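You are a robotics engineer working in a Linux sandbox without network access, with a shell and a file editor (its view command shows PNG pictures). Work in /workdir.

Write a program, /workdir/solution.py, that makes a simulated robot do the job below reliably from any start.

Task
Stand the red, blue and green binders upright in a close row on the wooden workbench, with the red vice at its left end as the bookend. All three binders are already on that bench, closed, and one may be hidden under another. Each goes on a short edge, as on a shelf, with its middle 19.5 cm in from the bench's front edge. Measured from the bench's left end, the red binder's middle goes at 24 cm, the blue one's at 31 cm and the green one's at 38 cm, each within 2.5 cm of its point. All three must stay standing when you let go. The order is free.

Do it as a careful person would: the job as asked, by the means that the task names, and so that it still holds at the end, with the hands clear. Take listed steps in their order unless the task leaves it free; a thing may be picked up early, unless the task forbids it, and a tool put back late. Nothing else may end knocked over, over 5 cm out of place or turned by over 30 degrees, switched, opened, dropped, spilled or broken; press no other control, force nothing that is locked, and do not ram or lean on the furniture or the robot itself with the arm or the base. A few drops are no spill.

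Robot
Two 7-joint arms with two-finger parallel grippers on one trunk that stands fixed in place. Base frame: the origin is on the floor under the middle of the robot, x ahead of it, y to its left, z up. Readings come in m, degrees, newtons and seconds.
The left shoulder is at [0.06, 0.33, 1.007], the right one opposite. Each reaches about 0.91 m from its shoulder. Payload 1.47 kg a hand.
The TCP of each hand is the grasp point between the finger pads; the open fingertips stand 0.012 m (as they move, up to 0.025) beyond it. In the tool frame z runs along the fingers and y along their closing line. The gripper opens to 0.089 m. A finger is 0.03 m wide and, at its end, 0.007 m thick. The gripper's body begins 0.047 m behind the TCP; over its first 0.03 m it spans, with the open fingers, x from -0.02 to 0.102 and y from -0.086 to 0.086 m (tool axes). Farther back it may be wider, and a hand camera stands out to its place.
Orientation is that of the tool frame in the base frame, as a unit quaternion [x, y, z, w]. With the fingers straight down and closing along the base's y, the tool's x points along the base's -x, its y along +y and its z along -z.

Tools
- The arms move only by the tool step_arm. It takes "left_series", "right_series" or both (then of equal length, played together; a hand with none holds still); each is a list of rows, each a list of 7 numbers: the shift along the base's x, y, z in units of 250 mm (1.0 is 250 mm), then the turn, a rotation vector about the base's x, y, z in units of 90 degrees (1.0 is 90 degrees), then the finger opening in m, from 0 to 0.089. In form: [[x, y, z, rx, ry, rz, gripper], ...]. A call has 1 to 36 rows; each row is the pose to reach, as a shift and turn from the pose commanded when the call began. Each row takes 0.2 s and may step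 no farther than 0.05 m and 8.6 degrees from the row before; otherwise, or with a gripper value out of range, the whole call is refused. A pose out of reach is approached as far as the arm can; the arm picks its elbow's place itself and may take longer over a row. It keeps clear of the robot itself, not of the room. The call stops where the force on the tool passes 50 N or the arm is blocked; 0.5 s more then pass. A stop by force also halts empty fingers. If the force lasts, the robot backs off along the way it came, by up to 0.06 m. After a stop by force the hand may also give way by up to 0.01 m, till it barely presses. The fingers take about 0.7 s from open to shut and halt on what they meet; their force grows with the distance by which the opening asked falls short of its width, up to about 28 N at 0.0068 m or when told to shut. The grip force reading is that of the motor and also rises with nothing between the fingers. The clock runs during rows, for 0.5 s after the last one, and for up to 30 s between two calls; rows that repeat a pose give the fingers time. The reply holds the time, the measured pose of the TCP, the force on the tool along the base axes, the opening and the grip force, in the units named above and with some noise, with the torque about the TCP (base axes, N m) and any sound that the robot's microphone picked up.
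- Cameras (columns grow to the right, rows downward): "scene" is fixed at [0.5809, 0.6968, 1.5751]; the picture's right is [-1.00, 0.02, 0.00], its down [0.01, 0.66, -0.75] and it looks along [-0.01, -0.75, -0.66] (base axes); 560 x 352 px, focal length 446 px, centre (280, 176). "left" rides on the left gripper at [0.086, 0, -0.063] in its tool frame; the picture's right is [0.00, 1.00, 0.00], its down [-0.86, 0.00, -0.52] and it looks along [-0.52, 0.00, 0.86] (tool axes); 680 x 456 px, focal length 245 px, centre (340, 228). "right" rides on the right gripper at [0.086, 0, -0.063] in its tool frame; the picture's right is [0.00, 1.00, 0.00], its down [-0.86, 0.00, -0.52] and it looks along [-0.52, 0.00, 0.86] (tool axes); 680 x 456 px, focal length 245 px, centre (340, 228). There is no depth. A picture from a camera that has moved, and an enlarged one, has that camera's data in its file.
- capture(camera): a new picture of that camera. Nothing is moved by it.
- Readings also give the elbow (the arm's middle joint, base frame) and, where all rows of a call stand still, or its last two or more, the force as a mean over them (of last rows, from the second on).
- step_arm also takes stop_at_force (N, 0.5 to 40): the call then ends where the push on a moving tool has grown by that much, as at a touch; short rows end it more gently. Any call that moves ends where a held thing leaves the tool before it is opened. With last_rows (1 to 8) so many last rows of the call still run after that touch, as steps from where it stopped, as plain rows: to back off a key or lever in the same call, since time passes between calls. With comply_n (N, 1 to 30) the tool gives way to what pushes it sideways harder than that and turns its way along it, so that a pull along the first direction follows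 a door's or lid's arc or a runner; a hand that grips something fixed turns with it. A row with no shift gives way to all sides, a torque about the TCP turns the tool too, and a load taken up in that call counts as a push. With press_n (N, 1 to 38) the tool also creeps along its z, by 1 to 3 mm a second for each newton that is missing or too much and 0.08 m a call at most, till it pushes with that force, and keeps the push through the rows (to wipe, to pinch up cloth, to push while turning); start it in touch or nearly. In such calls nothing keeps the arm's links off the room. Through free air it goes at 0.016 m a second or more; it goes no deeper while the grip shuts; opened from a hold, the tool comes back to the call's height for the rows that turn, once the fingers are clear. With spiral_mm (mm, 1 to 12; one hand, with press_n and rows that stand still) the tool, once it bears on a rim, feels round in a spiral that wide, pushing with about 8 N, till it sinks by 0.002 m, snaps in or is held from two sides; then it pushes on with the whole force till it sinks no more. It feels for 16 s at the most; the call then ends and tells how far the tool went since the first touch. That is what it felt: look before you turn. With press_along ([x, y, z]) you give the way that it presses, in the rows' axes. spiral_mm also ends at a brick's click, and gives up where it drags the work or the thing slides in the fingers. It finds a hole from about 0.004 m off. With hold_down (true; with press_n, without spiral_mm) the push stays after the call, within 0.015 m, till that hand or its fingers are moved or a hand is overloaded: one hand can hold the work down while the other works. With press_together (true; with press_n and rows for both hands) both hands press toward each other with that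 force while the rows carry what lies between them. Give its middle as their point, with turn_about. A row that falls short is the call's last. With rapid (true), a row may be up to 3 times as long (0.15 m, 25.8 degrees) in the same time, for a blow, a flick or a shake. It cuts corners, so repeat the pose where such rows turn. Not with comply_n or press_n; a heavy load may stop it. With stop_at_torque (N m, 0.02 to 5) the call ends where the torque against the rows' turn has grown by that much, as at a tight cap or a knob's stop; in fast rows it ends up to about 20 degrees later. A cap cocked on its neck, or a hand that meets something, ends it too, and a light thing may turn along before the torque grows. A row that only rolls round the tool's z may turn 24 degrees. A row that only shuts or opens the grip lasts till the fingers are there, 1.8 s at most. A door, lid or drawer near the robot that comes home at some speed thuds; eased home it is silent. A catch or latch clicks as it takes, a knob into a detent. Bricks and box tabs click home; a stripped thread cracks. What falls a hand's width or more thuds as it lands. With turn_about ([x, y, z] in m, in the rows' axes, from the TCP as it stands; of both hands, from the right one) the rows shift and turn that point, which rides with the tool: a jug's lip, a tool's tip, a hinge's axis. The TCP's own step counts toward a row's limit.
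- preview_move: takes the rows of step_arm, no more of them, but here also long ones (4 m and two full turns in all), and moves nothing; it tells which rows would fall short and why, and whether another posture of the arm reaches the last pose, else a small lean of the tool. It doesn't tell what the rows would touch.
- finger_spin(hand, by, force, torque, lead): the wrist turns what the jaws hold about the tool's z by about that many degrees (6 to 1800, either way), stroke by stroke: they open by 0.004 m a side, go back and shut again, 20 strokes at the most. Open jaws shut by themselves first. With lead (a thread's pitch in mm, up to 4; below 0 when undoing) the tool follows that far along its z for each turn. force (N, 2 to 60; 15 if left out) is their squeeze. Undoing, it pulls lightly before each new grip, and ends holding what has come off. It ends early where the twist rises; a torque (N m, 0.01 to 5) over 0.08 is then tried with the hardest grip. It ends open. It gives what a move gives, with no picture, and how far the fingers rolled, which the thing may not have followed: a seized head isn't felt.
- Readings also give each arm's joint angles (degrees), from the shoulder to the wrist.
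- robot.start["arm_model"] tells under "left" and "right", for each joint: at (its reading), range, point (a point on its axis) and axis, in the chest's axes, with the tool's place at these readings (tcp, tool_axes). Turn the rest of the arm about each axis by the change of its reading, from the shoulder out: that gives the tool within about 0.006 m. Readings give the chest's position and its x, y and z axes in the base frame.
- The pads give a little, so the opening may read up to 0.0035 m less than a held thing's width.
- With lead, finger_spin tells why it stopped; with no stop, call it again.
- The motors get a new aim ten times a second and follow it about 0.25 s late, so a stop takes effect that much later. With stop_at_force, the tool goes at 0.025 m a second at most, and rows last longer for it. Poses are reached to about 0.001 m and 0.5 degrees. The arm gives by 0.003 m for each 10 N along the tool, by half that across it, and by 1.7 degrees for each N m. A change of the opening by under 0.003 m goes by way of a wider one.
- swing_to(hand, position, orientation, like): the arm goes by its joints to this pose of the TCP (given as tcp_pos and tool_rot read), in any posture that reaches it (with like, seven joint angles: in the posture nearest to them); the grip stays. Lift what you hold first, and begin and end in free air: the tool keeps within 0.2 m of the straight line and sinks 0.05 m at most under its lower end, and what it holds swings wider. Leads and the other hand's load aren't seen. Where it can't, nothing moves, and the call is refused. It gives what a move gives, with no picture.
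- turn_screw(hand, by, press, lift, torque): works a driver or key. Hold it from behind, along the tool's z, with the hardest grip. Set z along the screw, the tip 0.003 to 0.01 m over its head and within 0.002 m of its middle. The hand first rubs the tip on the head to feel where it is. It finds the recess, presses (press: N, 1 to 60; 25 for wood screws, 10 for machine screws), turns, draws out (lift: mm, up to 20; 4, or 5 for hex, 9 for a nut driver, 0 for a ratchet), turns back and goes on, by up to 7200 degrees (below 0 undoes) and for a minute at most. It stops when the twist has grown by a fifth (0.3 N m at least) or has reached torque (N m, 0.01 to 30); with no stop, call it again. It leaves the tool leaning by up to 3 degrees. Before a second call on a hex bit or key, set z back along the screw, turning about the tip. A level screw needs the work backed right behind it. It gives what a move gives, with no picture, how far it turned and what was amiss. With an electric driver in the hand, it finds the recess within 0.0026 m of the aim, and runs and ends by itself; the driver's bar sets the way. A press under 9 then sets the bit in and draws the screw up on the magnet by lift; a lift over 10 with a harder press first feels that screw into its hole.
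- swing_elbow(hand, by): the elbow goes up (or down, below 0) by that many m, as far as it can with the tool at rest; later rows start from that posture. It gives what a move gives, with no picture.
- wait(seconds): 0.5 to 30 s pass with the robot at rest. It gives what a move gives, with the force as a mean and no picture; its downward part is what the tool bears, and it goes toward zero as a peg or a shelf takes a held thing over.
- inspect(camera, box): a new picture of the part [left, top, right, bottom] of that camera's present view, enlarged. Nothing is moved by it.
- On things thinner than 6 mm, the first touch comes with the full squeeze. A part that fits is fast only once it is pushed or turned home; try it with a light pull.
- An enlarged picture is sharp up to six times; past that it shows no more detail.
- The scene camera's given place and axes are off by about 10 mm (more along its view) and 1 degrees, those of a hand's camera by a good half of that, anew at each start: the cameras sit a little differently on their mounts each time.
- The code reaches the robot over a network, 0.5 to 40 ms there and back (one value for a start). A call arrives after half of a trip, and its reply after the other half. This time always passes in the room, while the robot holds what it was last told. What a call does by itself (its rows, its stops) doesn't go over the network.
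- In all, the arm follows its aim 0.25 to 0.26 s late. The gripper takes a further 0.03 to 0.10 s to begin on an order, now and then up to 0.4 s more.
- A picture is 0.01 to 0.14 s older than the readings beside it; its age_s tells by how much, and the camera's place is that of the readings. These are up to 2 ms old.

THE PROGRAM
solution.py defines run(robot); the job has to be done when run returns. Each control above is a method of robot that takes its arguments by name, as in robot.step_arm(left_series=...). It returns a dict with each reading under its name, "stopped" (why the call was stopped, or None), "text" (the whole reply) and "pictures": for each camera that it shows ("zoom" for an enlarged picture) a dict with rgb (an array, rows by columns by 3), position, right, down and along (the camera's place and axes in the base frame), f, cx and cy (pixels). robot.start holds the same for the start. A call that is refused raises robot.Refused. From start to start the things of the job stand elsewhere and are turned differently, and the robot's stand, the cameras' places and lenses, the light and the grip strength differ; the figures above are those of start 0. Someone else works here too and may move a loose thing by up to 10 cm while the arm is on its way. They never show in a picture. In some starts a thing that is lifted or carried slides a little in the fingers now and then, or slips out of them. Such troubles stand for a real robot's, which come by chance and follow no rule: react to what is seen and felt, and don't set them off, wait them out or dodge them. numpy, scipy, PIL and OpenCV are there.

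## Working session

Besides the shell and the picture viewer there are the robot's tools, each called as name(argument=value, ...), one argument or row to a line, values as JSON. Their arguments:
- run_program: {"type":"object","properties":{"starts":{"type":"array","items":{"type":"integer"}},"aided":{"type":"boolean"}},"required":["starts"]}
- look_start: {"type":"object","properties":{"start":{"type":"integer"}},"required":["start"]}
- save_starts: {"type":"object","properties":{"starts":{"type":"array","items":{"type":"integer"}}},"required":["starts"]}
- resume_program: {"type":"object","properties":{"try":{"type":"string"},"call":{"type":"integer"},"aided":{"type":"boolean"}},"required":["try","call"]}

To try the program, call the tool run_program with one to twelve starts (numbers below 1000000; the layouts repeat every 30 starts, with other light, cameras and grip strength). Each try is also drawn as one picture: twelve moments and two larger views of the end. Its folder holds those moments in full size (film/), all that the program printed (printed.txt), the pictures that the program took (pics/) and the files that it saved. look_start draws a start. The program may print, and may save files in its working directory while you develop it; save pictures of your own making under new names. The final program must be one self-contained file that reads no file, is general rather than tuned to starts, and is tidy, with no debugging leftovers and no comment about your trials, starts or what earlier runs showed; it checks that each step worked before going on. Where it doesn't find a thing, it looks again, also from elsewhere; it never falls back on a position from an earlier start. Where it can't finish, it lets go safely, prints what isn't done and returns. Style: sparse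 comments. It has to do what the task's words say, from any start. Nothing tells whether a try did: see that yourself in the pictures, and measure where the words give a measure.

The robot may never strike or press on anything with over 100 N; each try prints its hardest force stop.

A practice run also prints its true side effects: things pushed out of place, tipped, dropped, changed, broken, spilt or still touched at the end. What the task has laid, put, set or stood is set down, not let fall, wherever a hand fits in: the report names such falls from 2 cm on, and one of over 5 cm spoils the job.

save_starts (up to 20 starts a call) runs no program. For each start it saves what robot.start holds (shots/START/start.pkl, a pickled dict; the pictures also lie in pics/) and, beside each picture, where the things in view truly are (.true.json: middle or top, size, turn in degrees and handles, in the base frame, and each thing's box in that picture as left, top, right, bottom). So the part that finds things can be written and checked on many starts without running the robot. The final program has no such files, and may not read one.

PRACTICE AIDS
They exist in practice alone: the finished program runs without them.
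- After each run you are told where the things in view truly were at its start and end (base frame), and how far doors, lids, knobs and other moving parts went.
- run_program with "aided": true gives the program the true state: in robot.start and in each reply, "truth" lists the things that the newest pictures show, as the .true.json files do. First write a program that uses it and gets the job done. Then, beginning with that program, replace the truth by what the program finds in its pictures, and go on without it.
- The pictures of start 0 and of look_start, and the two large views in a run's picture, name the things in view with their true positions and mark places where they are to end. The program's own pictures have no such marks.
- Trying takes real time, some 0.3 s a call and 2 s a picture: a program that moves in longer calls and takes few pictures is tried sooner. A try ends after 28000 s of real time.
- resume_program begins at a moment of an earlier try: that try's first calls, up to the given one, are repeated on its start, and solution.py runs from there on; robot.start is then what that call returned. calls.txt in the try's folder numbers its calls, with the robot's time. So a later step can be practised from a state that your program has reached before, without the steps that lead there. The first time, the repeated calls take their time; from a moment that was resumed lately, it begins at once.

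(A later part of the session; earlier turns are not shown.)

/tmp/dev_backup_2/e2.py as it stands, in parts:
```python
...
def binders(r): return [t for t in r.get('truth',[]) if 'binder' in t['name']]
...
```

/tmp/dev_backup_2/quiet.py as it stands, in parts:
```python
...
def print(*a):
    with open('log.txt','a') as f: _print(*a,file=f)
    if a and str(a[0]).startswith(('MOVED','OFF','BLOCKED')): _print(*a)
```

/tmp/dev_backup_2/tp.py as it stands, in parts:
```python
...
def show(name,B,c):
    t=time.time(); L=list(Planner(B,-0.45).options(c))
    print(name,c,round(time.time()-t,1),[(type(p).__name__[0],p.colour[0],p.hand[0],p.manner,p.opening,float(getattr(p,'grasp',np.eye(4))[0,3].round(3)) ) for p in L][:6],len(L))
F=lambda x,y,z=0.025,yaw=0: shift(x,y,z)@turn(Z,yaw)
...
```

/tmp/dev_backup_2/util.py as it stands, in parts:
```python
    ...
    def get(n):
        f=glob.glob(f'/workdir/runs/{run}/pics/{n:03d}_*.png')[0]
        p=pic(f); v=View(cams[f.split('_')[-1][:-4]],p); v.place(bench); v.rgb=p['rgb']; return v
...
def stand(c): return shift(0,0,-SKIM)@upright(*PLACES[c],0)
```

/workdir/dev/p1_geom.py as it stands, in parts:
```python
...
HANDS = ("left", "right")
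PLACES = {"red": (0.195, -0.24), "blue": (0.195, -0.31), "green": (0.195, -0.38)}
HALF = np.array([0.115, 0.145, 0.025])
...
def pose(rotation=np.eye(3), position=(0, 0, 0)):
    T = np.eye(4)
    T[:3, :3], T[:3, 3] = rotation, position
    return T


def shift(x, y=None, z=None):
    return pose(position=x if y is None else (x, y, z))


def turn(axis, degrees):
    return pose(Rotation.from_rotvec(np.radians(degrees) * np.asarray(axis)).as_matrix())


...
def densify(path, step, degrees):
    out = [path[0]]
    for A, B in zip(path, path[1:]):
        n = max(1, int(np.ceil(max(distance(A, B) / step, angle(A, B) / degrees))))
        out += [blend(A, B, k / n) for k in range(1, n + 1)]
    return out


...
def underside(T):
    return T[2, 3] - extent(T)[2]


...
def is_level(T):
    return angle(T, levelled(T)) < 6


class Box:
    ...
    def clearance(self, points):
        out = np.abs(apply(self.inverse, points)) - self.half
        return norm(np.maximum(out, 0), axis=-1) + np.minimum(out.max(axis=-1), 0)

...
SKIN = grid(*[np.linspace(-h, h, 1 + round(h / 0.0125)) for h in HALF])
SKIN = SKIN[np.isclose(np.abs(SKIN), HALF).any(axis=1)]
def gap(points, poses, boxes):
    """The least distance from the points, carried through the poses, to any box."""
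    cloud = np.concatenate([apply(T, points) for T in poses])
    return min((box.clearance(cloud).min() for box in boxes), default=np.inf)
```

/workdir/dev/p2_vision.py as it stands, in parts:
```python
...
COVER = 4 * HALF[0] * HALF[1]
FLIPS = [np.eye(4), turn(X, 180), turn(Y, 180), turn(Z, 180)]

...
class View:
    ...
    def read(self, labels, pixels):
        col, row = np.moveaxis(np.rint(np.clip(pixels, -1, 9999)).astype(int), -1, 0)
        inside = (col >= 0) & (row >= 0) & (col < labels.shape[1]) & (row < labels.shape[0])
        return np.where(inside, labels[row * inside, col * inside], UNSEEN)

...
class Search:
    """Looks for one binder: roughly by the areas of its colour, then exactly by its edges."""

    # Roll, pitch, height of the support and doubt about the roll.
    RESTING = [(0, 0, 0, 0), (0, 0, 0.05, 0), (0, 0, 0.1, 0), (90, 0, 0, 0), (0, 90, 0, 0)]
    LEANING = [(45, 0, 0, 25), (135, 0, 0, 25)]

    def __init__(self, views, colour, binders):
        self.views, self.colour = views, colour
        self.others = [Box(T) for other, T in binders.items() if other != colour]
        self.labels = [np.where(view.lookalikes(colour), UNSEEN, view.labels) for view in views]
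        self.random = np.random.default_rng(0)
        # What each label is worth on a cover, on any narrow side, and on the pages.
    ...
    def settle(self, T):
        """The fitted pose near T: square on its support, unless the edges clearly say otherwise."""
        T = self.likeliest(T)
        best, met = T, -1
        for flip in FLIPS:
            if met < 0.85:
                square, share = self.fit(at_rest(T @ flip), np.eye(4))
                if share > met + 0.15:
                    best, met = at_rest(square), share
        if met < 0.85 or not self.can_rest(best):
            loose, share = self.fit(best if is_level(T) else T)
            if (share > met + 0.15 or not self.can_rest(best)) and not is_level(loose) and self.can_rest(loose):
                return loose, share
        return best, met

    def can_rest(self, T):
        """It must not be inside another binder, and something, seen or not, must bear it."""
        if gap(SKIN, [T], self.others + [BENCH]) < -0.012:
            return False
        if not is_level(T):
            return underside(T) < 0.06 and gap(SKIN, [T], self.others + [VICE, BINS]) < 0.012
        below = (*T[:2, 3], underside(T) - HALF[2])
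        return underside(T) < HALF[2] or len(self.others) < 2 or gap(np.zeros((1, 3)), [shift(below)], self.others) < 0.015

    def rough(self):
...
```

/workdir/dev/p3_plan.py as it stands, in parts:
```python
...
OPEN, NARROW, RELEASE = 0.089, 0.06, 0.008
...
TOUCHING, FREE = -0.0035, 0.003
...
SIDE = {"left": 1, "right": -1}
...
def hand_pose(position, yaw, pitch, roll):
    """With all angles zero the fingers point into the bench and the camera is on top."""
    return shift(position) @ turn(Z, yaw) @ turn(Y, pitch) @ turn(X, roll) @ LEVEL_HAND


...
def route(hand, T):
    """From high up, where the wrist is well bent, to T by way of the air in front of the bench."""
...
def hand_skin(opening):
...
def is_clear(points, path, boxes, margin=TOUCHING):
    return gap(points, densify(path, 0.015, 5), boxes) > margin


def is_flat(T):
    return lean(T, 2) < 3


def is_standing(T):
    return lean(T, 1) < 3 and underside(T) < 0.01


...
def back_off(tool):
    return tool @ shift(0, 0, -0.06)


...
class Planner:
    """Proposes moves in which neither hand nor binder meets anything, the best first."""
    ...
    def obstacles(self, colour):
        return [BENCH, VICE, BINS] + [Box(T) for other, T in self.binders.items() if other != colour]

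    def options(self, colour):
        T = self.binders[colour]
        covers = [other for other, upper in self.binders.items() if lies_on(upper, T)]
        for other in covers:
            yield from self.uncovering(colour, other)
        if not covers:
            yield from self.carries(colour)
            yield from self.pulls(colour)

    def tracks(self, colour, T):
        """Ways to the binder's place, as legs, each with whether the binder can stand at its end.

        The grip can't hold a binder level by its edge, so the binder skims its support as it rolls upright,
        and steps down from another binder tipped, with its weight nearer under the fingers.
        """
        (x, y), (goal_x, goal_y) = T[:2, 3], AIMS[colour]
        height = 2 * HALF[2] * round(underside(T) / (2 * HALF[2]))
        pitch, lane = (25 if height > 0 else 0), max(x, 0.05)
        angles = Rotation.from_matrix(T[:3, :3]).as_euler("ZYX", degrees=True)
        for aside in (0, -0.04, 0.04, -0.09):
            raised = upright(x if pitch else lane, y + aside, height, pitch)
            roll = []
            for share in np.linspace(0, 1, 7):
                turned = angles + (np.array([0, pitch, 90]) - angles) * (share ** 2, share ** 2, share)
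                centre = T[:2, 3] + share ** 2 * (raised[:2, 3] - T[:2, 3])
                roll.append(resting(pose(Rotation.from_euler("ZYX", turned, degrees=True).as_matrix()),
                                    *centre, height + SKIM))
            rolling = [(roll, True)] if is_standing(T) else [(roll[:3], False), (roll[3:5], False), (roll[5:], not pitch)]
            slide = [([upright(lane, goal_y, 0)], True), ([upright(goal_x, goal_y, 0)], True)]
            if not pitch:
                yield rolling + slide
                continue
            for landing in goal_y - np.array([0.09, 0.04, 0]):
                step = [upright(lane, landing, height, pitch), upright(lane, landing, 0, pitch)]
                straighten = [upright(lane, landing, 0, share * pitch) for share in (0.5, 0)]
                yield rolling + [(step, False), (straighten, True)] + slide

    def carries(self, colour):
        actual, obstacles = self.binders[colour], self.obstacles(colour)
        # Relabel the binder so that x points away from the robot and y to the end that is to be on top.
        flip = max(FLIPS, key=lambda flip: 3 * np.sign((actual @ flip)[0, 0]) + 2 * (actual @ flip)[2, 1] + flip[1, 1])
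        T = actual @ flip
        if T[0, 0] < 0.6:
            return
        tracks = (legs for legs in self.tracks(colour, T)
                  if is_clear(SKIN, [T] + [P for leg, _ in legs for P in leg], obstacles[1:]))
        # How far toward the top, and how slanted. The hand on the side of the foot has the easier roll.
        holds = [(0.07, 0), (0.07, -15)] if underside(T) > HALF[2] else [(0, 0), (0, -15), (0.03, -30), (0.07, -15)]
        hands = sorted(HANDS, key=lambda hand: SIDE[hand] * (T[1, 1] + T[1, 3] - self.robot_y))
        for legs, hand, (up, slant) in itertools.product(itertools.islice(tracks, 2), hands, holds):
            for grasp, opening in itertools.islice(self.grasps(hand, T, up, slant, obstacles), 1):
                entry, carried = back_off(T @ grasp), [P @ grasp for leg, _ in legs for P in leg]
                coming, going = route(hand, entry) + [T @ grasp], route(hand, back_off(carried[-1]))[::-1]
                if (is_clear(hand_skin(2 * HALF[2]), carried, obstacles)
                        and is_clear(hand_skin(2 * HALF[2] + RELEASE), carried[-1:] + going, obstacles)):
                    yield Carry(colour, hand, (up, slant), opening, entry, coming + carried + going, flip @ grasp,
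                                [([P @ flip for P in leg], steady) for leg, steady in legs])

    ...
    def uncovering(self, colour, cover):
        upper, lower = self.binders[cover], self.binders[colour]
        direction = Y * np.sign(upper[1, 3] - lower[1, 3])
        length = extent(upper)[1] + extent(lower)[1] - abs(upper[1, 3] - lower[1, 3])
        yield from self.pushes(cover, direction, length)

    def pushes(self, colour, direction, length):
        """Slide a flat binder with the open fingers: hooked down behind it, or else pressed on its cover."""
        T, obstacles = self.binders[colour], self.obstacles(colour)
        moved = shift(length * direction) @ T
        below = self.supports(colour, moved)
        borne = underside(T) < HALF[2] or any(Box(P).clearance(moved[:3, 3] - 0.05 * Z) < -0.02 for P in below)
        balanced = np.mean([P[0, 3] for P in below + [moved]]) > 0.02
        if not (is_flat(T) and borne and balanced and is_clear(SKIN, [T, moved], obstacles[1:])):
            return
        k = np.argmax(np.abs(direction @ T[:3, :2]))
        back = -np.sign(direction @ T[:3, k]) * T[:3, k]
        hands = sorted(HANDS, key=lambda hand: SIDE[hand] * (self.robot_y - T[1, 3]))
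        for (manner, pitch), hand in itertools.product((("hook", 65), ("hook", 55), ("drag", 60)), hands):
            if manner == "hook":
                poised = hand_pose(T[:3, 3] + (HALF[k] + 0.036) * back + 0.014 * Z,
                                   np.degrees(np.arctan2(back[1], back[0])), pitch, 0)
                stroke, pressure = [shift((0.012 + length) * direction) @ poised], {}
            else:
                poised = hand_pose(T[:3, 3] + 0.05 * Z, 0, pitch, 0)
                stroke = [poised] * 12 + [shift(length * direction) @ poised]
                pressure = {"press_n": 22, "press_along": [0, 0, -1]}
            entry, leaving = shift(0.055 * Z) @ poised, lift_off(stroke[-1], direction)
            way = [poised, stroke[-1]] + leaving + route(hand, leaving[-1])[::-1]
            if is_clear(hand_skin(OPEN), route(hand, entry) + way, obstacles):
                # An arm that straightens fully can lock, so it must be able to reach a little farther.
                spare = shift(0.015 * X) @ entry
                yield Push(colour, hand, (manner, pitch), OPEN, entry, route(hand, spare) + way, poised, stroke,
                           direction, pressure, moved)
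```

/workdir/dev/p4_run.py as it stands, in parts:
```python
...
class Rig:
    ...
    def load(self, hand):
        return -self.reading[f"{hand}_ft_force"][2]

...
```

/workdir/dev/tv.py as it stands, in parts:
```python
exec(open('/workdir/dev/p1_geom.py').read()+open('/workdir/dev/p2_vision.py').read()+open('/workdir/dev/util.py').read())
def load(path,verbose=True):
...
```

View /workdir/runs/028_start1/film.png

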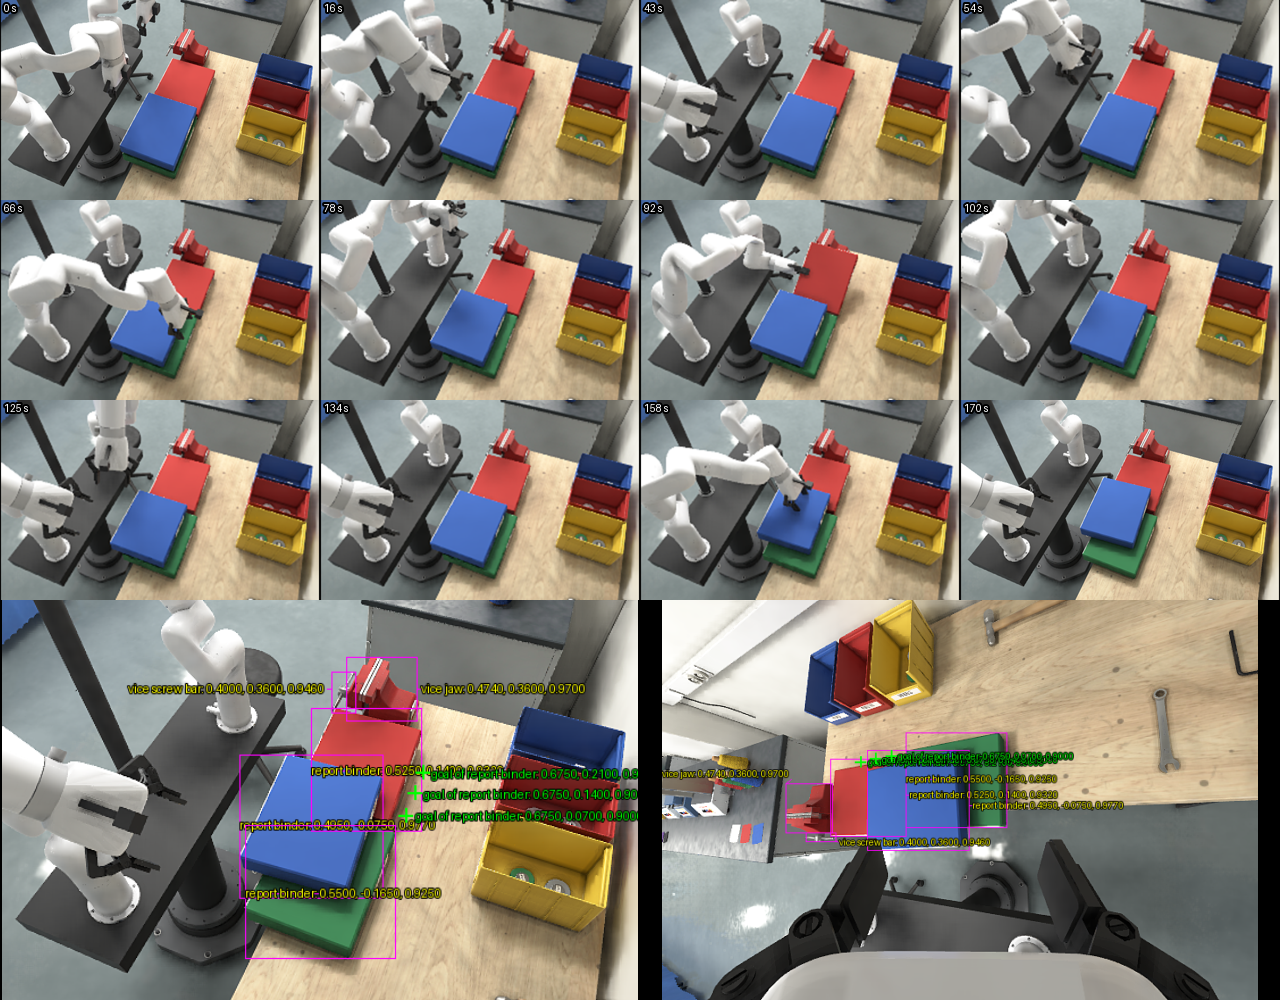

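```bash
cd /workdir; cp -r dev /tmp/dev_backup_3; python3 - <<'E'
import re
p='dev/p3_plan.py'; s=open(p).read()
s=s.replace('''def is_flat(T):''','''def can_pass(path, boxes):
    """Whether a binder gets along the path, going no deeper into any box than where it starts."""
    return all(is_clear(SKIN, path, [box], min(0, gap(SKIN, path[:1], [box])) + TOUCHING) for box in boxes)


def is_flat(T):''')
s=s.replace('''                  if is_clear(SKIN, [T] + [P for leg, _ in legs for P in leg], obstacles[1:]))''','''                  if can_pass([T] + [P for leg, _ in legs for P in leg], obstacles[1:]))''')
s=s.replace('''and is_clear(SKIN, [T, moved], obstacles[1:])):''','''and can_pass([T, moved], obstacles[1:])):''')
s=s.replace('''        for other in covers:
            yield from self.uncovering(colour, other)
''','''        for other in covers:
            # A cover that belongs nearer the vice is carried off in its own turn.
            if PLACES[other] < PLACES[colour]:
                yield from self.uncovering(colour, other)
''')
s=s.replace('''            rolling = [(roll, True)] if is_standing(T) else [(roll[:3], False), (roll[3:5], False), (roll[5:], not pitch)]
''','''            stages = [(roll[:3], False), (roll[3:5], False), (roll[5:], not pitch)]
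            rolling = [(roll, True)] if is_standing(T) else stages
''')
open(p,'w').write(s)
p='dev/p2_vision.py'; s=open(p).read()
s=s.replace("(90, 0, 0, 0), (0, 90, 0, 0)]","(90, 0, 0, 0), (90, 0, 0.05, 0), (0, 90, 0, 0)]")
s=s.replace('''        below = (*T[:2, 3], underside(T) - HALF[2])
        return underside(T) < HALF[2] or len(self.others) < 2 or gap(np.zeros((1, 3)), [shift(below)], self.others) < 0.015
''','''        below = np.array([*T[:2, 3], underside(T) - HALF[2]])
        return below[2] < 0 or len(self.others) < 2 or any(box.clearance(below) < 0.015 for box in self.others)
''')
open(p,'w').write(s)
E
cat dev/tp.py dev/tp2.py dev/replay.py dev/util.py
```

```text
exec(''.join(open('/workdir/dev/'+f).read() for f in('p1_geom.py','p2_vision.py','p3_plan.py','util.py')))
def show(name,B,c):
    t=time.time(); L=list(Planner(B,-0.45).options(c))
    print(name,c,round(time.time()-t,1),[(type(p).__name__[0],p.colour[0],p.hand[0],p.manner,p.opening,float(getattr(p,'grasp',np.eye(4))[0,3].round(3)) ) for p in L][:6],len(L))
F=lambda x,y,z=0.025,yaw=0: shift(x,y,z)@turn(Z,yaw)
R,G=F(0.07,-0.32),F(0.07,-0.615)
if __name__=='__main__':
    show('start',dict(red=R,green=G,blue=F(0.06,-0.605,0.075)),'red')
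    show('pulled',dict(red=R,green=G,blue=F(0.022,-0.605,0.075)),'red')
    show('pulled',dict(red=stand('red'),green=G,blue=F(0.022,-0.605,0.075)),'blue')
    show('last',dict(red=stand('red'),green=G,blue=stand('blue')),'green')
    show('last',dict(red=stand('red'),green=F(0.073,-0.615),blue=stand('blue')),'green')
    for c in PLACES:
        B={k:stand(k) for k in PLACES}; B[c]=shift(-0.02,0,0)@B[c]; show('regrasp',B,c)
        B={k:stand(k) for k in PLACES}; B[c]=shift(0.03,0,0)@B[c]; show('regrasp',B,c)
exec(open('/workdir/dev/tp.py').read().split("if __name__")[0])
st=lambda c: shift(*AIMS[c],0.145)@turn(X,90)
for c in PLACES:
    for d in ((-0.06,0),(-0.03,0),(0.018,0),(0.03,0),(0.05,0),(0.07,0),(0,0.015),(0,-0.015)):
        B={k:st(k) for k in PLACES}; B[c]=shift(*d,0)@B[c]; show(f'regrasp {d}',B,c)
exec(''.join(open('/workdir/dev/'+f).read() for f in('p1_geom.py','p2_vision.py','p3_plan.py','util.py')))
def replay(run,only_bad=True):
    get,ns=run_views(run); cache={}
    def V(i):
        if i not in cache: cache[i]=get(ns[i])
        return cache[i]
    n=bad=0
    for kind,idx,c,B,a,r,truth in pickle.load(open(f'/workdir/runs/{run}/calls.pkl','rb')):
        hid = c=="green" and a[0] is not None and lies_on(B.get("blue",shift(Z*-1)),a[0])
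        S=Search([V(i) for i in idx],c,B); t=time.time()
        T=getattr(S,kind)(*a); t=time.time()-t
        err=None if T is None or not truth else min((T[:3,3]-p for p in truth),key=norm)
        n+=1
        if (T is None and not hid and kind!="track") or (err is not None and norm(err)>0.005) or not only_bad:
            bad+=1
            F,met=S.fit(S.likeliest(a[0]),a[0]) if kind=='track' else S.settle(a[0])
            print(run,kind,[ns[i] for i in idx],c,a[1:],'exp',(a[0][:3,3]*1000).round(),'->',None if T is None else (err*1000).round() if err is not None else desc(T),'met',met.round(2),S.edges(F,3).expected,'spill',S.spills(F),round(t,1))
    print(run,n,bad)
if __name__=='__main__':
    for r in sys.argv[1:]: replay(r)
import os
def degrade(rgb):
    k=os.environ.get('DEG')
    if not k: return rgb
    x=rgb.astype(np.float32); r=np.random.default_rng(1)
    if 'dark' in k: x=x*0.55+r.normal(size=x.shape)*3
    if 'bright' in k: x=x*1.4
    if 'blur' in k: x=cv2.GaussianBlur(x,(0,0),1.3)
    if 'noise' in k: x=x+r.normal(size=x.shape)*9
    if 'warm' in k: x=x*(1.25,1,0.82)
    if 'cold' in k: x=x*(0.8,1,1.25)
    if 'magenta' in k: x=x*(1.12,0.88,1.12)
    return np.uint8(np.clip(x,0,255))
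import pickle,sys,time,glob,json,re
from PIL import Image
import numpy as np
np.set_printoptions(precision=4,suppress=True,linewidth=200)
def pic(png):
    d=json.load(open(png[:-4]+'.json')); d['rgb']=degrade(np.asarray(Image.open(png).convert('RGB'))); return d
PAL=np.array([[150,150,150],[0,0,0],[220,180,110],[255,0,0],[0,0,255],[0,220,0],[255,255,255]],np.uint8)
def desc(T):
    return None if T is None else f"{T[:3,3].round(4)} zyx {Rotation.from_matrix(T[:3,:3]).as_euler('ZYX',degrees=True).round(1)}"
def run_views(run):
    bench,cs=pickle.load(open(f'/workdir/runs/{run}/calib.pkl','rb'))
    cams={}
    for h,(e,w) in cs.items():
        f=[f for f in sorted(glob.glob(f'/workdir/runs/{run}/pics/*_{h}.png')) if '/000_' not in f][0]
        c=Camera(pic(f)['rgb']); c.error=e; cams[h]=c
    def get(n):
        f=glob.glob(f'/workdir/runs/{run}/pics/{n:03d}_*.png')[0]
        p=pic(f); v=View(cams[f.split('_')[-1][:-4]],p); v.place(bench); v.rgb=p['rgb']; return v
    return get,[int(f.split('/')[-1][:3]) for f in sorted(glob.glob(f'/workdir/runs/{run}/pics/*.png')) if '/000_' not in f]
def draw(v,B,scale=1,labels=False,wire=True):
    im=cv2.resize((PAL[v.labels] if labels else v.rgb).copy(),None,fx=scale,fy=scale,interpolation=cv2.INTER_NEAREST if labels else cv2.INTER_CUBIC)
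    P=lambda p:tuple(int(x) for x in np.rint(np.clip((p+0.5)*scale-0.5,-5000,5000)))
    for c,T in B.items():
        q=v.project(Box(T).corners())
        if wire:
          for i in range(8):
            for k in (1,2,4):
                if not i&k: cv2.line(im,P(q[i]),P(q[i|k]),(255,255,0),1)
        e=Search([v],c,B).edges(T,3)
        for _,pts,pix,n,run in e.parts:
            for p in pix: cv2.circle(im,P(p),1,(0,255,255),-1)
    return im
def stand(c): return shift(0,0,-SKIM)@upright(*PLACES[c],0)
```

```bash
cd /workdir; cat > dev/tp3.py <<'E'
exec(open('/workdir/dev/tp.py').read().split("if __name__")[0])
def P(p,a): return pose(Rotation.from_euler('ZYX',a,degrees=True).as_matrix(),np.array(p)/1000)
Bl=F(0.017,-0.608,0.075)
show('propped',dict(red=P((45,-304,25),(1,0,0)),green=G,blue=Bl),'red')
show('leaning',dict(red=P((49,-280,89),(26,0,28)),green=G,blue=Bl),'red')
show('leaning0',dict(red=P((70,-250,100),(0,0,33)),green=G,blue=Bl),'red')
show('leaning1',dict(red=P((110,-230,110),(-10,0,40)),green=G,blue=Bl),'red')
show('yawed',dict(red=P((60,-315,25),(13,0,0)),green=G,blue=Bl),'red')
show('yawed-',dict(red=P((60,-315,25),(-13,0,0)),green=G,blue=Bl),'red')
show('back',dict(red=P((110,-310,25),(3,0,0)),green=G,blue=Bl),'red')
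show('on green',dict(red=stand('red'),green=G,blue=P((28,-607,195),(0,0,90))),'blue')
show('blue left',dict(red=stand('red'),green=G,blue=P((60,-520,75),(0,0,0))),'blue')
show('blue lean',dict(red=stand('red'),green=G,blue=P((60,-420,50),(0,0,-10))),'blue')
show('blue lean on red',dict(red=stand('red'),green=G,blue=P((60,-370,130),(0,0,55))),'blue')
show('green lean on blue',dict(red=stand('red'),blue=stand('blue'),green=P((70,-450,125),(0,0,50))),'green')
show('green near',dict(red=stand('red'),blue=stand('blue'),green=P((70,-490,25),(0,0,0))),'green')
E
python3 dev/tp3.py
```

```text
propped red 1.1 [('C', 'r', 'r', (0, 0), 0.089, -0.094), ('C', 'r', 'r', (0, -15), 0.089, -0.1), ('C', 'r', 'l', (0, 0), 0.089, -0.094), ('C', 'r', 'l', (0, -15), 0.089, -0.1), ('C', 'r', 'r', (0, 0), 0.089, -0.094), ('C', 'r', 'r', (0, -15), 0.089, -0.1)] 8
leaning red 1.4 [('C', 'r', 'r', (0, 0), 0.089, -0.094), ('C', 'r', 'r', (0, -15), 0.089, -0.1), ('C', 'r', 'r', (0.07, -15), 0.089, -0.094), ('C', 'r', 'l', (0, 0), 0.089, -0.094), ('C', 'r', 'l', (0, -15), 0.089, -0.1), ('C', 'r', 'l', (0.07, -15), 0.089, -0.094)] 12
leaning0 red 0.2 [] 0
leaning1 red 0.1 [] 0
yawed red 0.1 [('P', 'b', 'r', ('hook', 65), 0.089, 0.0), ('P', 'b', 'l', ('hook', 65), 0.089, 0.0), ('P', 'b', 'r', ('hook', 55), 0.089, 0.0), ('P', 'b', 'l', ('hook', 55), 0.089, 0.0), ('P', 'b', 'r', ('drag', 60), 0.089, 0.0), ('P', 'b', 'l', ('drag', 60), 0.089, 0.0)] 6
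yawed- red 0.3 [('C', 'r', 'r', (0, 0), 0.089, -0.094), ('C', 'r', 'l', (0, 0), 0.089, -0.094)] 2
back red 0.5 [('P', 'r', 'l', ('hook', 65), 0.089, 0.0), ('P', 'r', 'r', ('hook', 65), 0.089, 0.0), ('P', 'r', 'l', ('hook', 55), 0.089, 0.0), ('P', 'r', 'r', ('hook', 55), 0.089, 0.0), ('P', 'r', 'l', ('drag', 60), 0.089, 0.0), ('P', 'r', 'r', ('drag', 60), 0.089, 0.0)] 12
on green blue 0.5 [('C', 'b', 'l', (0.07, 0), 0.089, -0.094), ('C', 'b', 'l', (0.07, -15), 0.089, -0.094), ('C', 'b', 'r', (0.07, 0), 0.089, -0.094), ('C', 'b', 'r', (0.07, -15), 0.089, -0.094), ('C', 'b', 'l', (0.07, 0), 0.089, -0.094), ('C', 'b', 'l', (0.07, -15), 0.089, -0.094)] 8
blue left blue 0.6 [('C', 'b', 'r', (0.07, 0), 0.089, -0.094), ('C', 'b', 'l', (0.07, 0), 0.089, -0.094), ('C', 'b', 'r', (0.07, 0), 0.089, -0.094), ('C', 'b', 'l', (0.07, 0), 0.089, -0.094), ('P', 'b', 'r', ('hook', 65), 0.089, 0.0), ('P', 'b', 'l', ('hook', 65), 0.089, 0.0)] 16
blue lean blue 0.2 [] 0
blue lean on red blue 1.0 [('C', 'b', 'r', (0, 0), 0.089, -0.094), ('C', 'b', 'r', (0, -15), 0.089, -0.1), ('C', 'b', 'r', (0.07, -15), 0.089, -0.094), ('C', 'b', 'l', (0, 0), 0.089, -0.094), ('C', 'b', 'l', (0, -15), 0.089, -0.1), ('C', 'b', 'l', (0.07, -15), 0.089, -0.094)] 12
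green lean on blue green 1.0 [('C', 'g', 'r', (0, 0), 0.089, -0.094), ('C', 'g', 'r', (0, -15), 0.089, -0.1), ('C', 'g', 'r', (0.07, -15), 0.089, -0.094), ('C', 'g', 'l', (0, 0), 0.089, -0.094), ('C', 'g', 'l', (0, -15), 0.089, -0.1), ('C', 'g', 'l', (0.07, -15), 0.089, -0.094)] 12
green near green 1.1 [('C', 'g', 'r', (0, 0), 0.089, -0.097), ('C', 'g', 'r', (0, -15), 0.089, -0.1), ('C', 'g', 'r', (0.07, -15), 0.089, -0.1), ('C', 'g', 'l', (0, 0), 0.089, -0.097), ('C', 'g', 'l', (0, -15), 0.089, -0.1), ('C', 'g', 'l', (0.07, -15), 0.089, -0.1)] 24
```

```bash
cd /workdir; python3 - <<'E'
p='dev/p3_plan.py'; s=open(p).read()
old=s[s.index("    def carries(self, colour):"):s.index("        tracks = (legs for legs")]
new='''    def carries(self, colour, flip):
        """The flip relabels the binder so that x points away from the robot and y to the end that is to be on top."""
        T, obstacles = self.binders[colour] @ flip, self.obstacles(colour)
        if T[0, 0] < 0.6 or T[2, 1] < -0.05:
            return
'''
s=s.replace(old,new)
s=s.replace('''            yield from self.carries(colour)
''','''            for flip in FLIPS:
                yield from self.carries(colour, flip)
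''')
s=s.replace('''.as_euler("ZYX", degrees=True)
        for aside''','''.as_euler("ZYX", degrees=True)
        angles[2] = (angles[2] + 90) % 360 - 90
        for aside''')
s=s.replace('''        holds = [(0.07, 0), (0.07, -15)] if underside(T) > HALF[2] else [(0, 0), (0, -15), (0.03, -30), (0.07, -15)]
''','''        holds = [(0, 0), (0, -15), (0.03, -30), (0.07, -15)] + [(-0.05, 0)] * (not is_level(T))
        if underside(T) > HALF[2]:
            holds = [(0.07, 0), (0.07, -15)]
''')
open(p,'w').write(s)
p='dev/p2_vision.py'; s=open(p).read()
s=s.replace("FLIPS = [np.eye(4), turn(X, 180), turn(Y, 180), turn(Z, 180)]","FLIPS = [np.eye(4), turn(Y, 180), turn(X, 180), turn(Z, 180)]")
open(p,'w').write(s)
E
sed -i "s/P((60,-420,50),(0,0,-10))/P((60,-420,61),(0,0,-14.5))/" dev/tp3.py
sed -i "s/\[:6\],len(L)/[:4],len(L)/" dev/tp.py
python3 dev/tp3.py; python3 dev/tp.py
```

```text
propped red 1.1 [('C', 'r', 'r', (0, 0), 0.089, -0.094), ('C', 'r', 'r', (0, -15), 0.089, -0.1), ('C', 'r', 'l', (0, 0), 0.089, -0.094), ('C', 'r', 'l', (0, -15), 0.089, -0.1)] 16
leaning red 0.9 [('C', 'r', 'r', (0, 0), 0.089, -0.094), ('C', 'r', 'r', (0, -15), 0.089, -0.1), ('C', 'r', 'r', (0.07, -15), 0.089, -0.094), ('C', 'r', 'l', (0, 0), 0.089, -0.094)] 12
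leaning0 red 0.2 [] 0
leaning1 red 0.1 [] 0
yawed red 0.1 [('P', 'b', 'r', ('hook', 65), 0.089, 0.0), ('P', 'b', 'l', ('hook', 65), 0.089, 0.0), ('P', 'b', 'r', ('hook', 55), 0.089, 0.0), ('P', 'b', 'l', ('hook', 55), 0.089, 0.0)] 6
yawed- red 0.5 [('C', 'r', 'r', (0, 0), 0.089, -0.094), ('C', 'r', 'l', (0, 0), 0.089, -0.094)] 2
back red 0.7 [('P', 'r', 'l', ('hook', 65), 0.089, 0.0), ('P', 'r', 'r', ('hook', 65), 0.089, 0.0), ('P', 'r', 'l', ('hook', 55), 0.089, 0.0), ('P', 'r', 'r', ('hook', 55), 0.089, 0.0)] 12
on green blue 0.5 [('C', 'b', 'l', (0.07, 0), 0.089, -0.094), ('C', 'b', 'l', (0.07, -15), 0.089, -0.094), ('C', 'b', 'r', (0.07, 0), 0.089, -0.094), ('C', 'b', 'r', (0.07, -15), 0.089, -0.094)] 8
blue left blue 0.6 [('C', 'b', 'r', (0.07, 0), 0.089, -0.094), ('C', 'b', 'l', (0.07, 0), 0.089, -0.094), ('C', 'b', 'r', (0.07, 0), 0.089, -0.094), ('C', 'b', 'l', (0.07, 0), 0.089, -0.094)] 16
blue lean blue 0.9 [('C', 'b', 'l', (0, 0), 0.089, -0.094), ('C', 'b', 'l', (0, -15), 0.089, -0.1), ('C', 'b', 'l', (-0.05, 0), 0.089, -0.094), ('C', 'b', 'r', (0, 0), 0.089, -0.094)] 12
blue lean on red blue 1.4 [('C', 'b', 'r', (0, 0), 0.089, -0.094), ('C', 'b', 'r', (0, -15), 0.089, -0.1), ('C', 'b', 'r', (0.07, -15), 0.089, -0.094), ('C', 'b', 'r', (-0.05, 0), 0.089, -0.094)] 16
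green lean on blue green 1.4 [('C', 'g', 'r', (0, 0), 0.089, -0.094), ('C', 'g', 'r', (0, -15), 0.089, -0.1), ('C', 'g', 'r', (0.07, -15), 0.089, -0.094), ('C', 'g', 'r', (-0.05, 0), 0.089, -0.094)] 16
green near green 2.1 [('C', 'g', 'r', (0, 0), 0.089, -0.097), ('C', 'g', 'r', (0, -15), 0.089, -0.1), ('C', 'g', 'r', (0.07, -15), 0.089, -0.1), ('C', 'g', 'l', (0, 0), 0.089, -0.097)] 36
start red 1.5 [('C', 'r', 'r', (0, 0), 0.089, -0.097), ('C', 'r', 'r', (0, -15), 0.089, -0.1), ('C', 'r', 'l', (0, 0), 0.089, -0.097), ('C', 'r', 'l', (0, -15), 0.089, -0.1)] 20
pulled red 1.3 [('C', 'r', 'r', (0, 0), 0.089, -0.097), ('C', 'r', 'r', (0, -15), 0.089, -0.1), ('C', 'r', 'l', (0, 0), 0.089, -0.097), ('C', 'r', 'l', (0, -15), 0.089, -0.1)] 20
pulled blue 1.5 [('C', 'b', 'r', (0.07, 0), 0.089, -0.094), ('C', 'b', 'r', (0.07, -15), 0.089, -0.097), ('C', 'b', 'l', (0.07, 0), 0.089, -0.094), ('C', 'b', 'l', (0.07, -15), 0.089, -0.097)] 16
last green 2.4 [('C', 'g', 'r', (0, 0), 0.089, -0.097), ('C', 'g', 'r', (0, -15), 0.089, -0.1), ('C', 'g', 'r', (0.07, -15), 0.089, -0.1), ('C', 'g', 'l', (0, 0), 0.089, -0.097)] 36
last green 2.4 [('C', 'g', 'r', (0, 0), 0.089, -0.1), ('C', 'g', 'r', (0, -15), 0.089, -0.103), ('C', 'g', 'r', (0.07, -15), 0.089, -0.103), ('C', 'g', 'l', (0, 0), 0.089, -0.1)] 36
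regrasp red 1.7 [('C', 'r', 'r', (0, -15), 0.089, -0.127), ('C', 'r', 'r', (0.07, -15), 0.089, -0.127), ('C', 'r', 'l', (0, -15), 0.089, -0.127), ('C', 'r', 'l', (0.07, -15), 0.089, -0.127)] 8
regrasp red 0.5 [] 0
regrasp blue 0.9 [('C', 'b', 'r', (0, 0), 0.089, -0.127), ('C', 'b', 'r', (0, -15), 0.089, -0.127), ('C', 'b', 'r', (0.07, -15), 0.089, -0.127), ('C', 'b', 'l', (0, 0), 0.089, -0.127)] 6
regrasp blue 0.3 [] 0
regrasp green 1.5 [('C', 'g', 'r', (0, 0), 0.089, -0.127), ('C', 'g', 'r', (0, -15), 0.089, -0.127), ('C', 'g', 'r', (0.07, -15), 0.089, -0.127), ('C', 'g', 'l', (0, 0), 0.089, -0.127)] 12
regrasp green 0.4 [] 0
```

```bash
cd /workdir; cat > /tmp/d.py <<'E'
exec(open('/workdir/dev/tp.py').read().split("if __name__")[0])
def P(p,a): return pose(Rotation.from_euler('ZYX',a,degrees=True).as_matrix(),np.array(p)/1000)
Bl=F(0.017,-0.608,0.075)
for T in (P((70,-250,100),(0,0,33)),P((110,-230,110),(-10,0,40)),P((70,-226,111),(0,0,39))):
    pl=Planner(dict(red=T,green=G,blue=Bl),-0.45); ob=pl.obstacles('red')
    print('start',[round(gap(SKIN,[T],[b]),3) for b in ob])
    for legs in pl.tracks('red',T):
        path=[T]+[Q for leg,_ in legs for Q in leg]
        print([round(gap(SKIN,densify(path,.015,5),[b]),3) for b in ob], can_pass(path,ob[1:]))
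    for up,sl in ((0,0),(0,-15),(0,15),(-0.05,0),(-0.05,-15),(-0.08,0)):
        g=hand_pose((0.015-HALF[0],up,0),sl,0,-90)
        print(up,sl,[round(gap(hand_skin(0.05),[T@g],[b]),3) for b in ob],[round(gap(hand_skin(OPEN),densify(route('right',back_off(T@g))+[T@g],.015,5),[b]),3) for b in ob])
E
python3 /tmp/d.py
```

```text
start [np.float64(0.0), np.float64(0.007), np.float64(0.195), np.float64(0.085), np.float64(0.078)]
[np.float64(0.0), np.float64(0.007), np.float64(0.07), np.float64(0.085), np.float64(0.078)] True
[np.float64(0.0), np.float64(0.007), np.float64(0.07), np.float64(0.085), np.float64(0.078)] True
[np.float64(0.0), np.float64(0.007), np.float64(0.07), np.float64(0.085), np.float64(0.078)] True
[np.float64(0.0), np.float64(0.007), np.float64(0.07), np.float64(0.085), np.float64(0.078)] True
0 0 [np.float64(0.061), np.float64(-0.013), np.float64(0.387), np.float64(0.188), np.float64(0.148)] [np.float64(0.052), np.float64(-0.013), np.float64(0.398), np.float64(0.188), np.float64(0.148)]
0 -15 [np.float64(0.062), np.float64(-0.023), np.float64(0.384), np.float64(0.197), np.float64(0.175)] [np.float64(0.052), np.float64(-0.037), np.float64(0.395), np.float64(0.196), np.float64(0.173)]
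0 15 [np.float64(0.062), np.float64(0.004), np.float64(0.384), np.float64(0.16), np.float64(0.124)] [np.float64(0.05), np.float64(0.004), np.float64(0.395), np.float64(0.16), np.float64(0.123)]
-0.05 0 [np.float64(0.037), np.float64(0.002), np.float64(0.387), np.float64(0.146), np.float64(0.106)] [np.float64(0.028), np.float64(-0.009), np.float64(0.398), np.float64(0.146), np.float64(0.106)]
-0.05 -15 [np.float64(0.037), np.float64(-0.012), np.float64(0.384), np.float64(0.149), np.float64(0.131)] [np.float64(0.03), np.float64(-0.019), np.float64(0.395), np.float64(0.147), np.float64(0.125)]
-0.08 0 [np.float64(0.023), np.float64(0.027), np.float64(0.387), np.float64(0.117), np.float64(0.082)] [np.float64(0.019), np.float64(0.016), np.float64(0.398), np.float64(0.117), np.float64(0.082)]
start [np.float64(-0.002), np.float64(-0.003), np.float64(0.137), np.float64(0.096), np.float64(0.1)]
[np.float64(-0.002), np.float64(-0.003), np.float64(0.07), np.float64(0.096), np.float64(0.099)] True
[np.float64(-0.002), np.float64(-0.003), np.float64(0.07), np.float64(0.096), np.float64(0.099)] True
[np.float64(-0.002), np.float64(-0.003), np.float64(0.07), np.float64(0.096), np.float64(0.099)] True
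[np.float64(-0.002), np.float64(-0.003), np.float64(0.07), np.float64(0.096), np.float64(0.099)] True
0 0 [np.float64(0.055), np.float64(-0.039), np.float64(0.341), np.float64(0.224), np.float64(0.198)] [np.float64(0.042), np.float64(-0.051), np.float64(0.349), np.float64(0.224), np.float64(0.198)]
0 -15 [np.float64(0.063), np.float64(-0.033), np.float64(0.338), np.float64(0.23), np.float64(0.213)] [np.float64(0.049), np.float64(-0.048), np.float64(0.346), np.float64(0.228), np.float64(0.207)]
0 15 [np.float64(0.046), np.float64(-0.03), np.float64(0.341), np.float64(0.197), np.float64(0.175)] [np.float64(0.033), np.float64(-0.045), np.float64(0.349), np.float64(0.197), np.float64(0.175)]
-0.05 0 [np.float64(0.037), np.float64(-0.033), np.float64(0.347), np.float64(0.182), np.float64(0.158)] [np.float64(0.023), np.float64(-0.048), np.float64(0.356), np.float64(0.178), np.float64(0.154)]
-0.05 -15 [np.float64(0.036), np.float64(-0.037), np.float64(0.345), np.float64(0.185), np.float64(0.173)] [np.float64(0.023), np.float64(-0.049), np.float64(0.353), np.float64(0.181), np.float64(0.165)]
-0.08 0 [np.float64(0.018), np.float64(-0.028), np.float64(0.351), np.float64(0.155), np.float64(0.136)] [np.float64(0.003), np.float64(-0.039), np.float64(0.36), np.float64(0.149), np.float64(0.129)]
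start [np.float64(0.0), np.float64(0.005), np.float64(0.195), np.float64(0.116), np.float64(0.109)]
[np.float64(0.0), np.float64(0.005), np.float64(0.07), np.float64(0.116), np.float64(0.109)] True
[np.float64(0.0), np.float64(0.005), np.float64(0.07), np.float64(0.116), np.float64(0.109)] True
[np.float64(0.0), np.float64(-0.007), np.float64(0.07), np.float64(0.116), np.float64(0.109)] False
[np.float64(0.0), np.float64(0.005), np.float64(0.07), np.float64(0.116), np.float64(0.109)] True
0 0 [np.float64(0.073), np.float64(-0.013), np.float64(0.387), np.float64(0.207), np.float64(0.17)] [np.float64(0.063), np.float64(-0.013), np.float64(0.398), np.float64(0.207), np.float64(0.17)]
0 -15 [np.float64(0.073), np.float64(-0.024), np.float64(0.384), np.float64(0.22), np.float64(0.196)] [np.float64(0.064), np.float64(-0.03), np.float64(0.395), np.float64(0.217), np.float64(0.192)]
0 15 [np.float64(0.074), np.float64(-0.004), np.float64(0.384), np.float64(0.179), np.float64(0.147)] [np.float64(0.061), np.float64(-0.004), np.float64(0.395), np.float64(0.179), np.float64(0.146)]
-0.05 0 [np.float64(0.044), np.float64(-0.013), np.float64(0.387), np.float64(0.164), np.float64(0.129)] [np.float64(0.035), np.float64(-0.013), np.float64(0.398), np.float64(0.162), np.float64(0.129)]
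-0.05 -15 [np.float64(0.044), np.float64(-0.028), np.float64(0.384), np.float64(0.174), np.float64(0.153)] [np.float64(0.036), np.float64(-0.041), np.float64(0.395), np.float64(0.169), np.float64(0.144)]
-0.08 0 [np.float64(0.027), np.float64(-0.001), np.float64(0.387), np.float64(0.138), np.float64(0.107)] [np.float64(0.021), np.float64(-0.013), np.float64(0.398), np.float64(0.133), np.float64(0.106)]
```

```bash
cd /workdir; python3 - <<'E'
p='dev/p3_plan.py'; s=open(p).read()
old=s[s.index("        holds = [(0, 0), (0, -15)"):s.index("        hands = sorted(HANDS, key=lambda hand: SIDE[hand] * (T[1, 1]")]
new='''        holds = [(0.07, 0), (0.07, -15)] if underside(T) > HALF[2] else [(0, 0), (0, -15), (0.03, -30), (0.07, -15)]
        if not is_level(T):
            holds += [(0, 15), (-0.05, 15), (-0.05, 30)]
'''
s=s.replace(old,new)
open(p,'w').write(s)
E
cat >> dev/tp3.py <<'E'
show('leaning2',dict(red=P((70,-226,111),(0,0,39)),green=G,blue=Bl),'red')
show('leaning3',dict(red=P((90,-250,100),(0,0,33)),green=G,blue=Bl),'red')
E
python3 dev/tp3.py | grep leaning
```

```text
leaning red 1.1 [('C', 'r', 'r', (0, 0), 0.089, -0.094), ('C', 'r', 'r', (0, -15), 0.089, -0.1), ('C', 'r', 'r', (0.07, -15), 0.089, -0.094), ('C', 'r', 'l', (0, 0), 0.089, -0.094)] 12
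leaning0 red 0.5 [] 0
leaning1 red 0.2 [] 0
leaning2 red 0.6 [] 0
leaning3 red 0.4 [] 0
```

```bash
cd /workdir; cat > /tmp/d.py <<'E'
exec(open('/workdir/dev/tp.py').read().split("if __name__")[0])
def P(p,a): return pose(Rotation.from_euler('ZYX',a,degrees=True).as_matrix(),np.array(p)/1000)
Bl=F(0.017,-0.608,0.075)
r=lambda L:[int(round(1000*x)) for x in L]
for T in (P((70,-250,100),(0,0,33)),P((90,-226,111),(0,0,39))):
    pl=Planner(dict(red=T,green=G,blue=Bl),-0.45); ob=pl.obstacles('red')
    legs=next(pl.tracks('red',T)); path=[T]+[Q for leg,_ in legs for Q in leg]
    for up,sl in ((0,15),(0,30),(-0.05,15),(-0.05,30),(-0.07,0),(-0.08,0),(-0.07,10)):
        g=hand_pose((0.015-HALF[0],up,0),sl,0,-90)
        car=[Q@g for Q in path]
        print(up,sl,r([gap(hand_skin(0.05),[T@g],[b]) for b in ob]),r([gap(hand_skin(OPEN),densify(route('right',back_off(T@g))+[T@g],.015,5),[b]) for b in ob+[Box(T)]]),r([gap(hand_skin(.05),densify(car,.015,5),[b]) for b in ob]),r([gap(hand_skin(.058),densify(car[-1:]+route('right',back_off(car[-1]))[::-1],.015,5),[b]) for b in ob]))
E
python3 /tmp/d.py; grep -n "VICE" dev/*.py | grep -v "^dev/p[1234]_" | head; python3 - <<'E'
import json,glob
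print([ (t['name'],t.get('centre'),t.get('size')) for t in json.load(open(glob.glob('/workdir/shots/0/pics/*scene.true.json')[0]))] if glob.glob('/workdir/shots/0/pics/*scene.true.json') else glob.glob('/workdir/shots/0/*'))
E
```

```text
0 15 [62, 4, 384, 160, 124] [50, 4, 395, 160, 123, 19] [62, 0, 259, 160, 124] [72, -4, 260, 169, 157]
0 30 [64, 21, 383, 133, 94] [49, 17, 392, 132, 93, 16] [38, 0, 258, 133, 94] [35, -4, 259, 164, 157]
-0.05 15 [36, 19, 384, 117, 82] [28, 13, 395, 117, 82, 19] [28, 0, 259, 117, 82] [24, -4, 260, 164, 157]
-0.05 30 [37, 46, 383, 90, 56] [27, 39, 392, 90, 56, 16] [4, 0, 258, 90, 56] [-5, -4, 259, 164, 144]
-0.07 0 [28, 19, 387, 126, 90] [21, 8, 398, 126, 90, 19] [28, 0, 262, 126, 90] [32, -4, 264, 164, 157]
-0.08 0 [23, 27, 387, 117, 82] [19, 16, 398, 117, 82, 19] [23, 0, 262, 117, 82] [23, -4, 264, 164, 157]
-0.07 10 [27, 27, 385, 112, 73] [20, 17, 396, 112, 73, 19] [15, 0, 260, 112, 73] [15, -4, 261, 164, 157]
0 15 [64, -16, 364, 173, 142] [56, -18, 375, 173, 142, 19] [64, -16, 259, 173, 142] [72, -4, 260, 169, 157]
0 30 [53, -4, 363, 143, 109] [45, -6, 372, 143, 109, 16] [38, -9, 258, 143, 109] [35, -4, 259, 164, 157]
-0.05 15 [40, -8, 364, 128, 105] [25, -8, 375, 128, 104, 19] [28, -9, 259, 128, 105] [24, -4, 260, 164, 157]
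-0.05 30 [37, 12, 363, 104, 76] [25, 12, 372, 103, 73, 16] [4, -9, 258, 104, 75] [-5, -4, 259, 164, 144]
-0.07 0 [26, -9, 367, 138, 111] [15, -21, 378, 138, 111, 19] [26, -13, 262, 138, 111] [32, -4, 264, 164, 157]
-0.08 0 [20, -1, 367, 130, 103] [11, -14, 378, 130, 103, 19] [20, -9, 262, 130, 103] [23, -4, 264, 164, 157]
-0.07 10 [28, -1, 365, 120, 97] [14, -14, 376, 120, 96, 19] [15, -9, 260, 120, 97] [15, -4, 261, 164, 157]Traceback (most recent call last):
  File "<stdin>", line 2, in <module>
TypeError: string indices must be integers, not 'str'
```

```bash
cd /workdir; python3 - <<'E'
p='dev/p3_plan.py'; s=open(p).read()
old=s[s.index("        tracks = (legs for legs"):s.index("            for grasp, opening in itertools.islice(self.grasps")]
new='''        tracks = list(itertools.islice((legs for legs in self.tracks(colour, T) if can_pass(
            [T] + [P for leg, _ in legs for P in leg], obstacles[1:])), 2))
        # How far toward the top, and how slanted.
        holds = [(0.07, 0), (0.07, -15)] if underside(T) > HALF[2] else [(0, 0), (0, -15), (0.03, -30), (0.07, -15)]
        if not is_level(T) and underside(T) < HALF[2]:
            # A leaning binder may have to be stood up by a low hold, and be moved on by another.
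            holds += [(0, 15), (-0.05, 15), (-0.05, 30)]
            tracks += [legs[:3] for legs in tracks]
        # The hand on the side of the foot has the easier roll.
        hands = sorted(HANDS, key=lambda hand: SIDE[hand] * (T[1, 1] + T[1, 3] - self.robot_y))
        for legs, hand, (up, slant) in itertools.product(tracks, hands, holds):
'''
s=s.replace(old,new)
open(p,'w').write(s)
E
python3 dev/tp3.py | grep leaning
```

```text
leaning red 1.8 [('C', 'r', 'r', (0, 0), 0.089, -0.094), ('C', 'r', 'r', (0, -15), 0.089, -0.1), ('C', 'r', 'r', (0.07, -15), 0.089, -0.094), ('C', 'r', 'l', (0, 0), 0.089, -0.094)] 28
leaning0 red 0.8 [('C', 'r', 'r', (0, 15), 0.089, -0.1), ('C', 'r', 'r', (-0.05, 15), 0.089, -0.094), ('C', 'r', 'r', (-0.05, 30), 0.089, -0.094), ('C', 'r', 'l', (0, 15), 0.089, -0.1)] 12
leaning1 red 0.3 [] 0
leaning2 red 1.1 [('C', 'r', 'r', (-0.05, 15), 0.06, -0.094), ('C', 'r', 'r', (-0.05, 30), 0.089, -0.094), ('C', 'r', 'l', (-0.05, 15), 0.06, -0.094), ('C', 'r', 'l', (-0.05, 30), 0.089, -0.094)] 4
leaning3 red 0.6 [('C', 'r', 'r', (-0.05, 15), 0.089, -0.094), ('C', 'r', 'r', (-0.05, 30), 0.089, -0.094), ('C', 'r', 'l', (-0.05, 15), 0.089, -0.094), ('C', 'r', 'l', (-0.05, 30), 0.089, -0.094)] 8
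```

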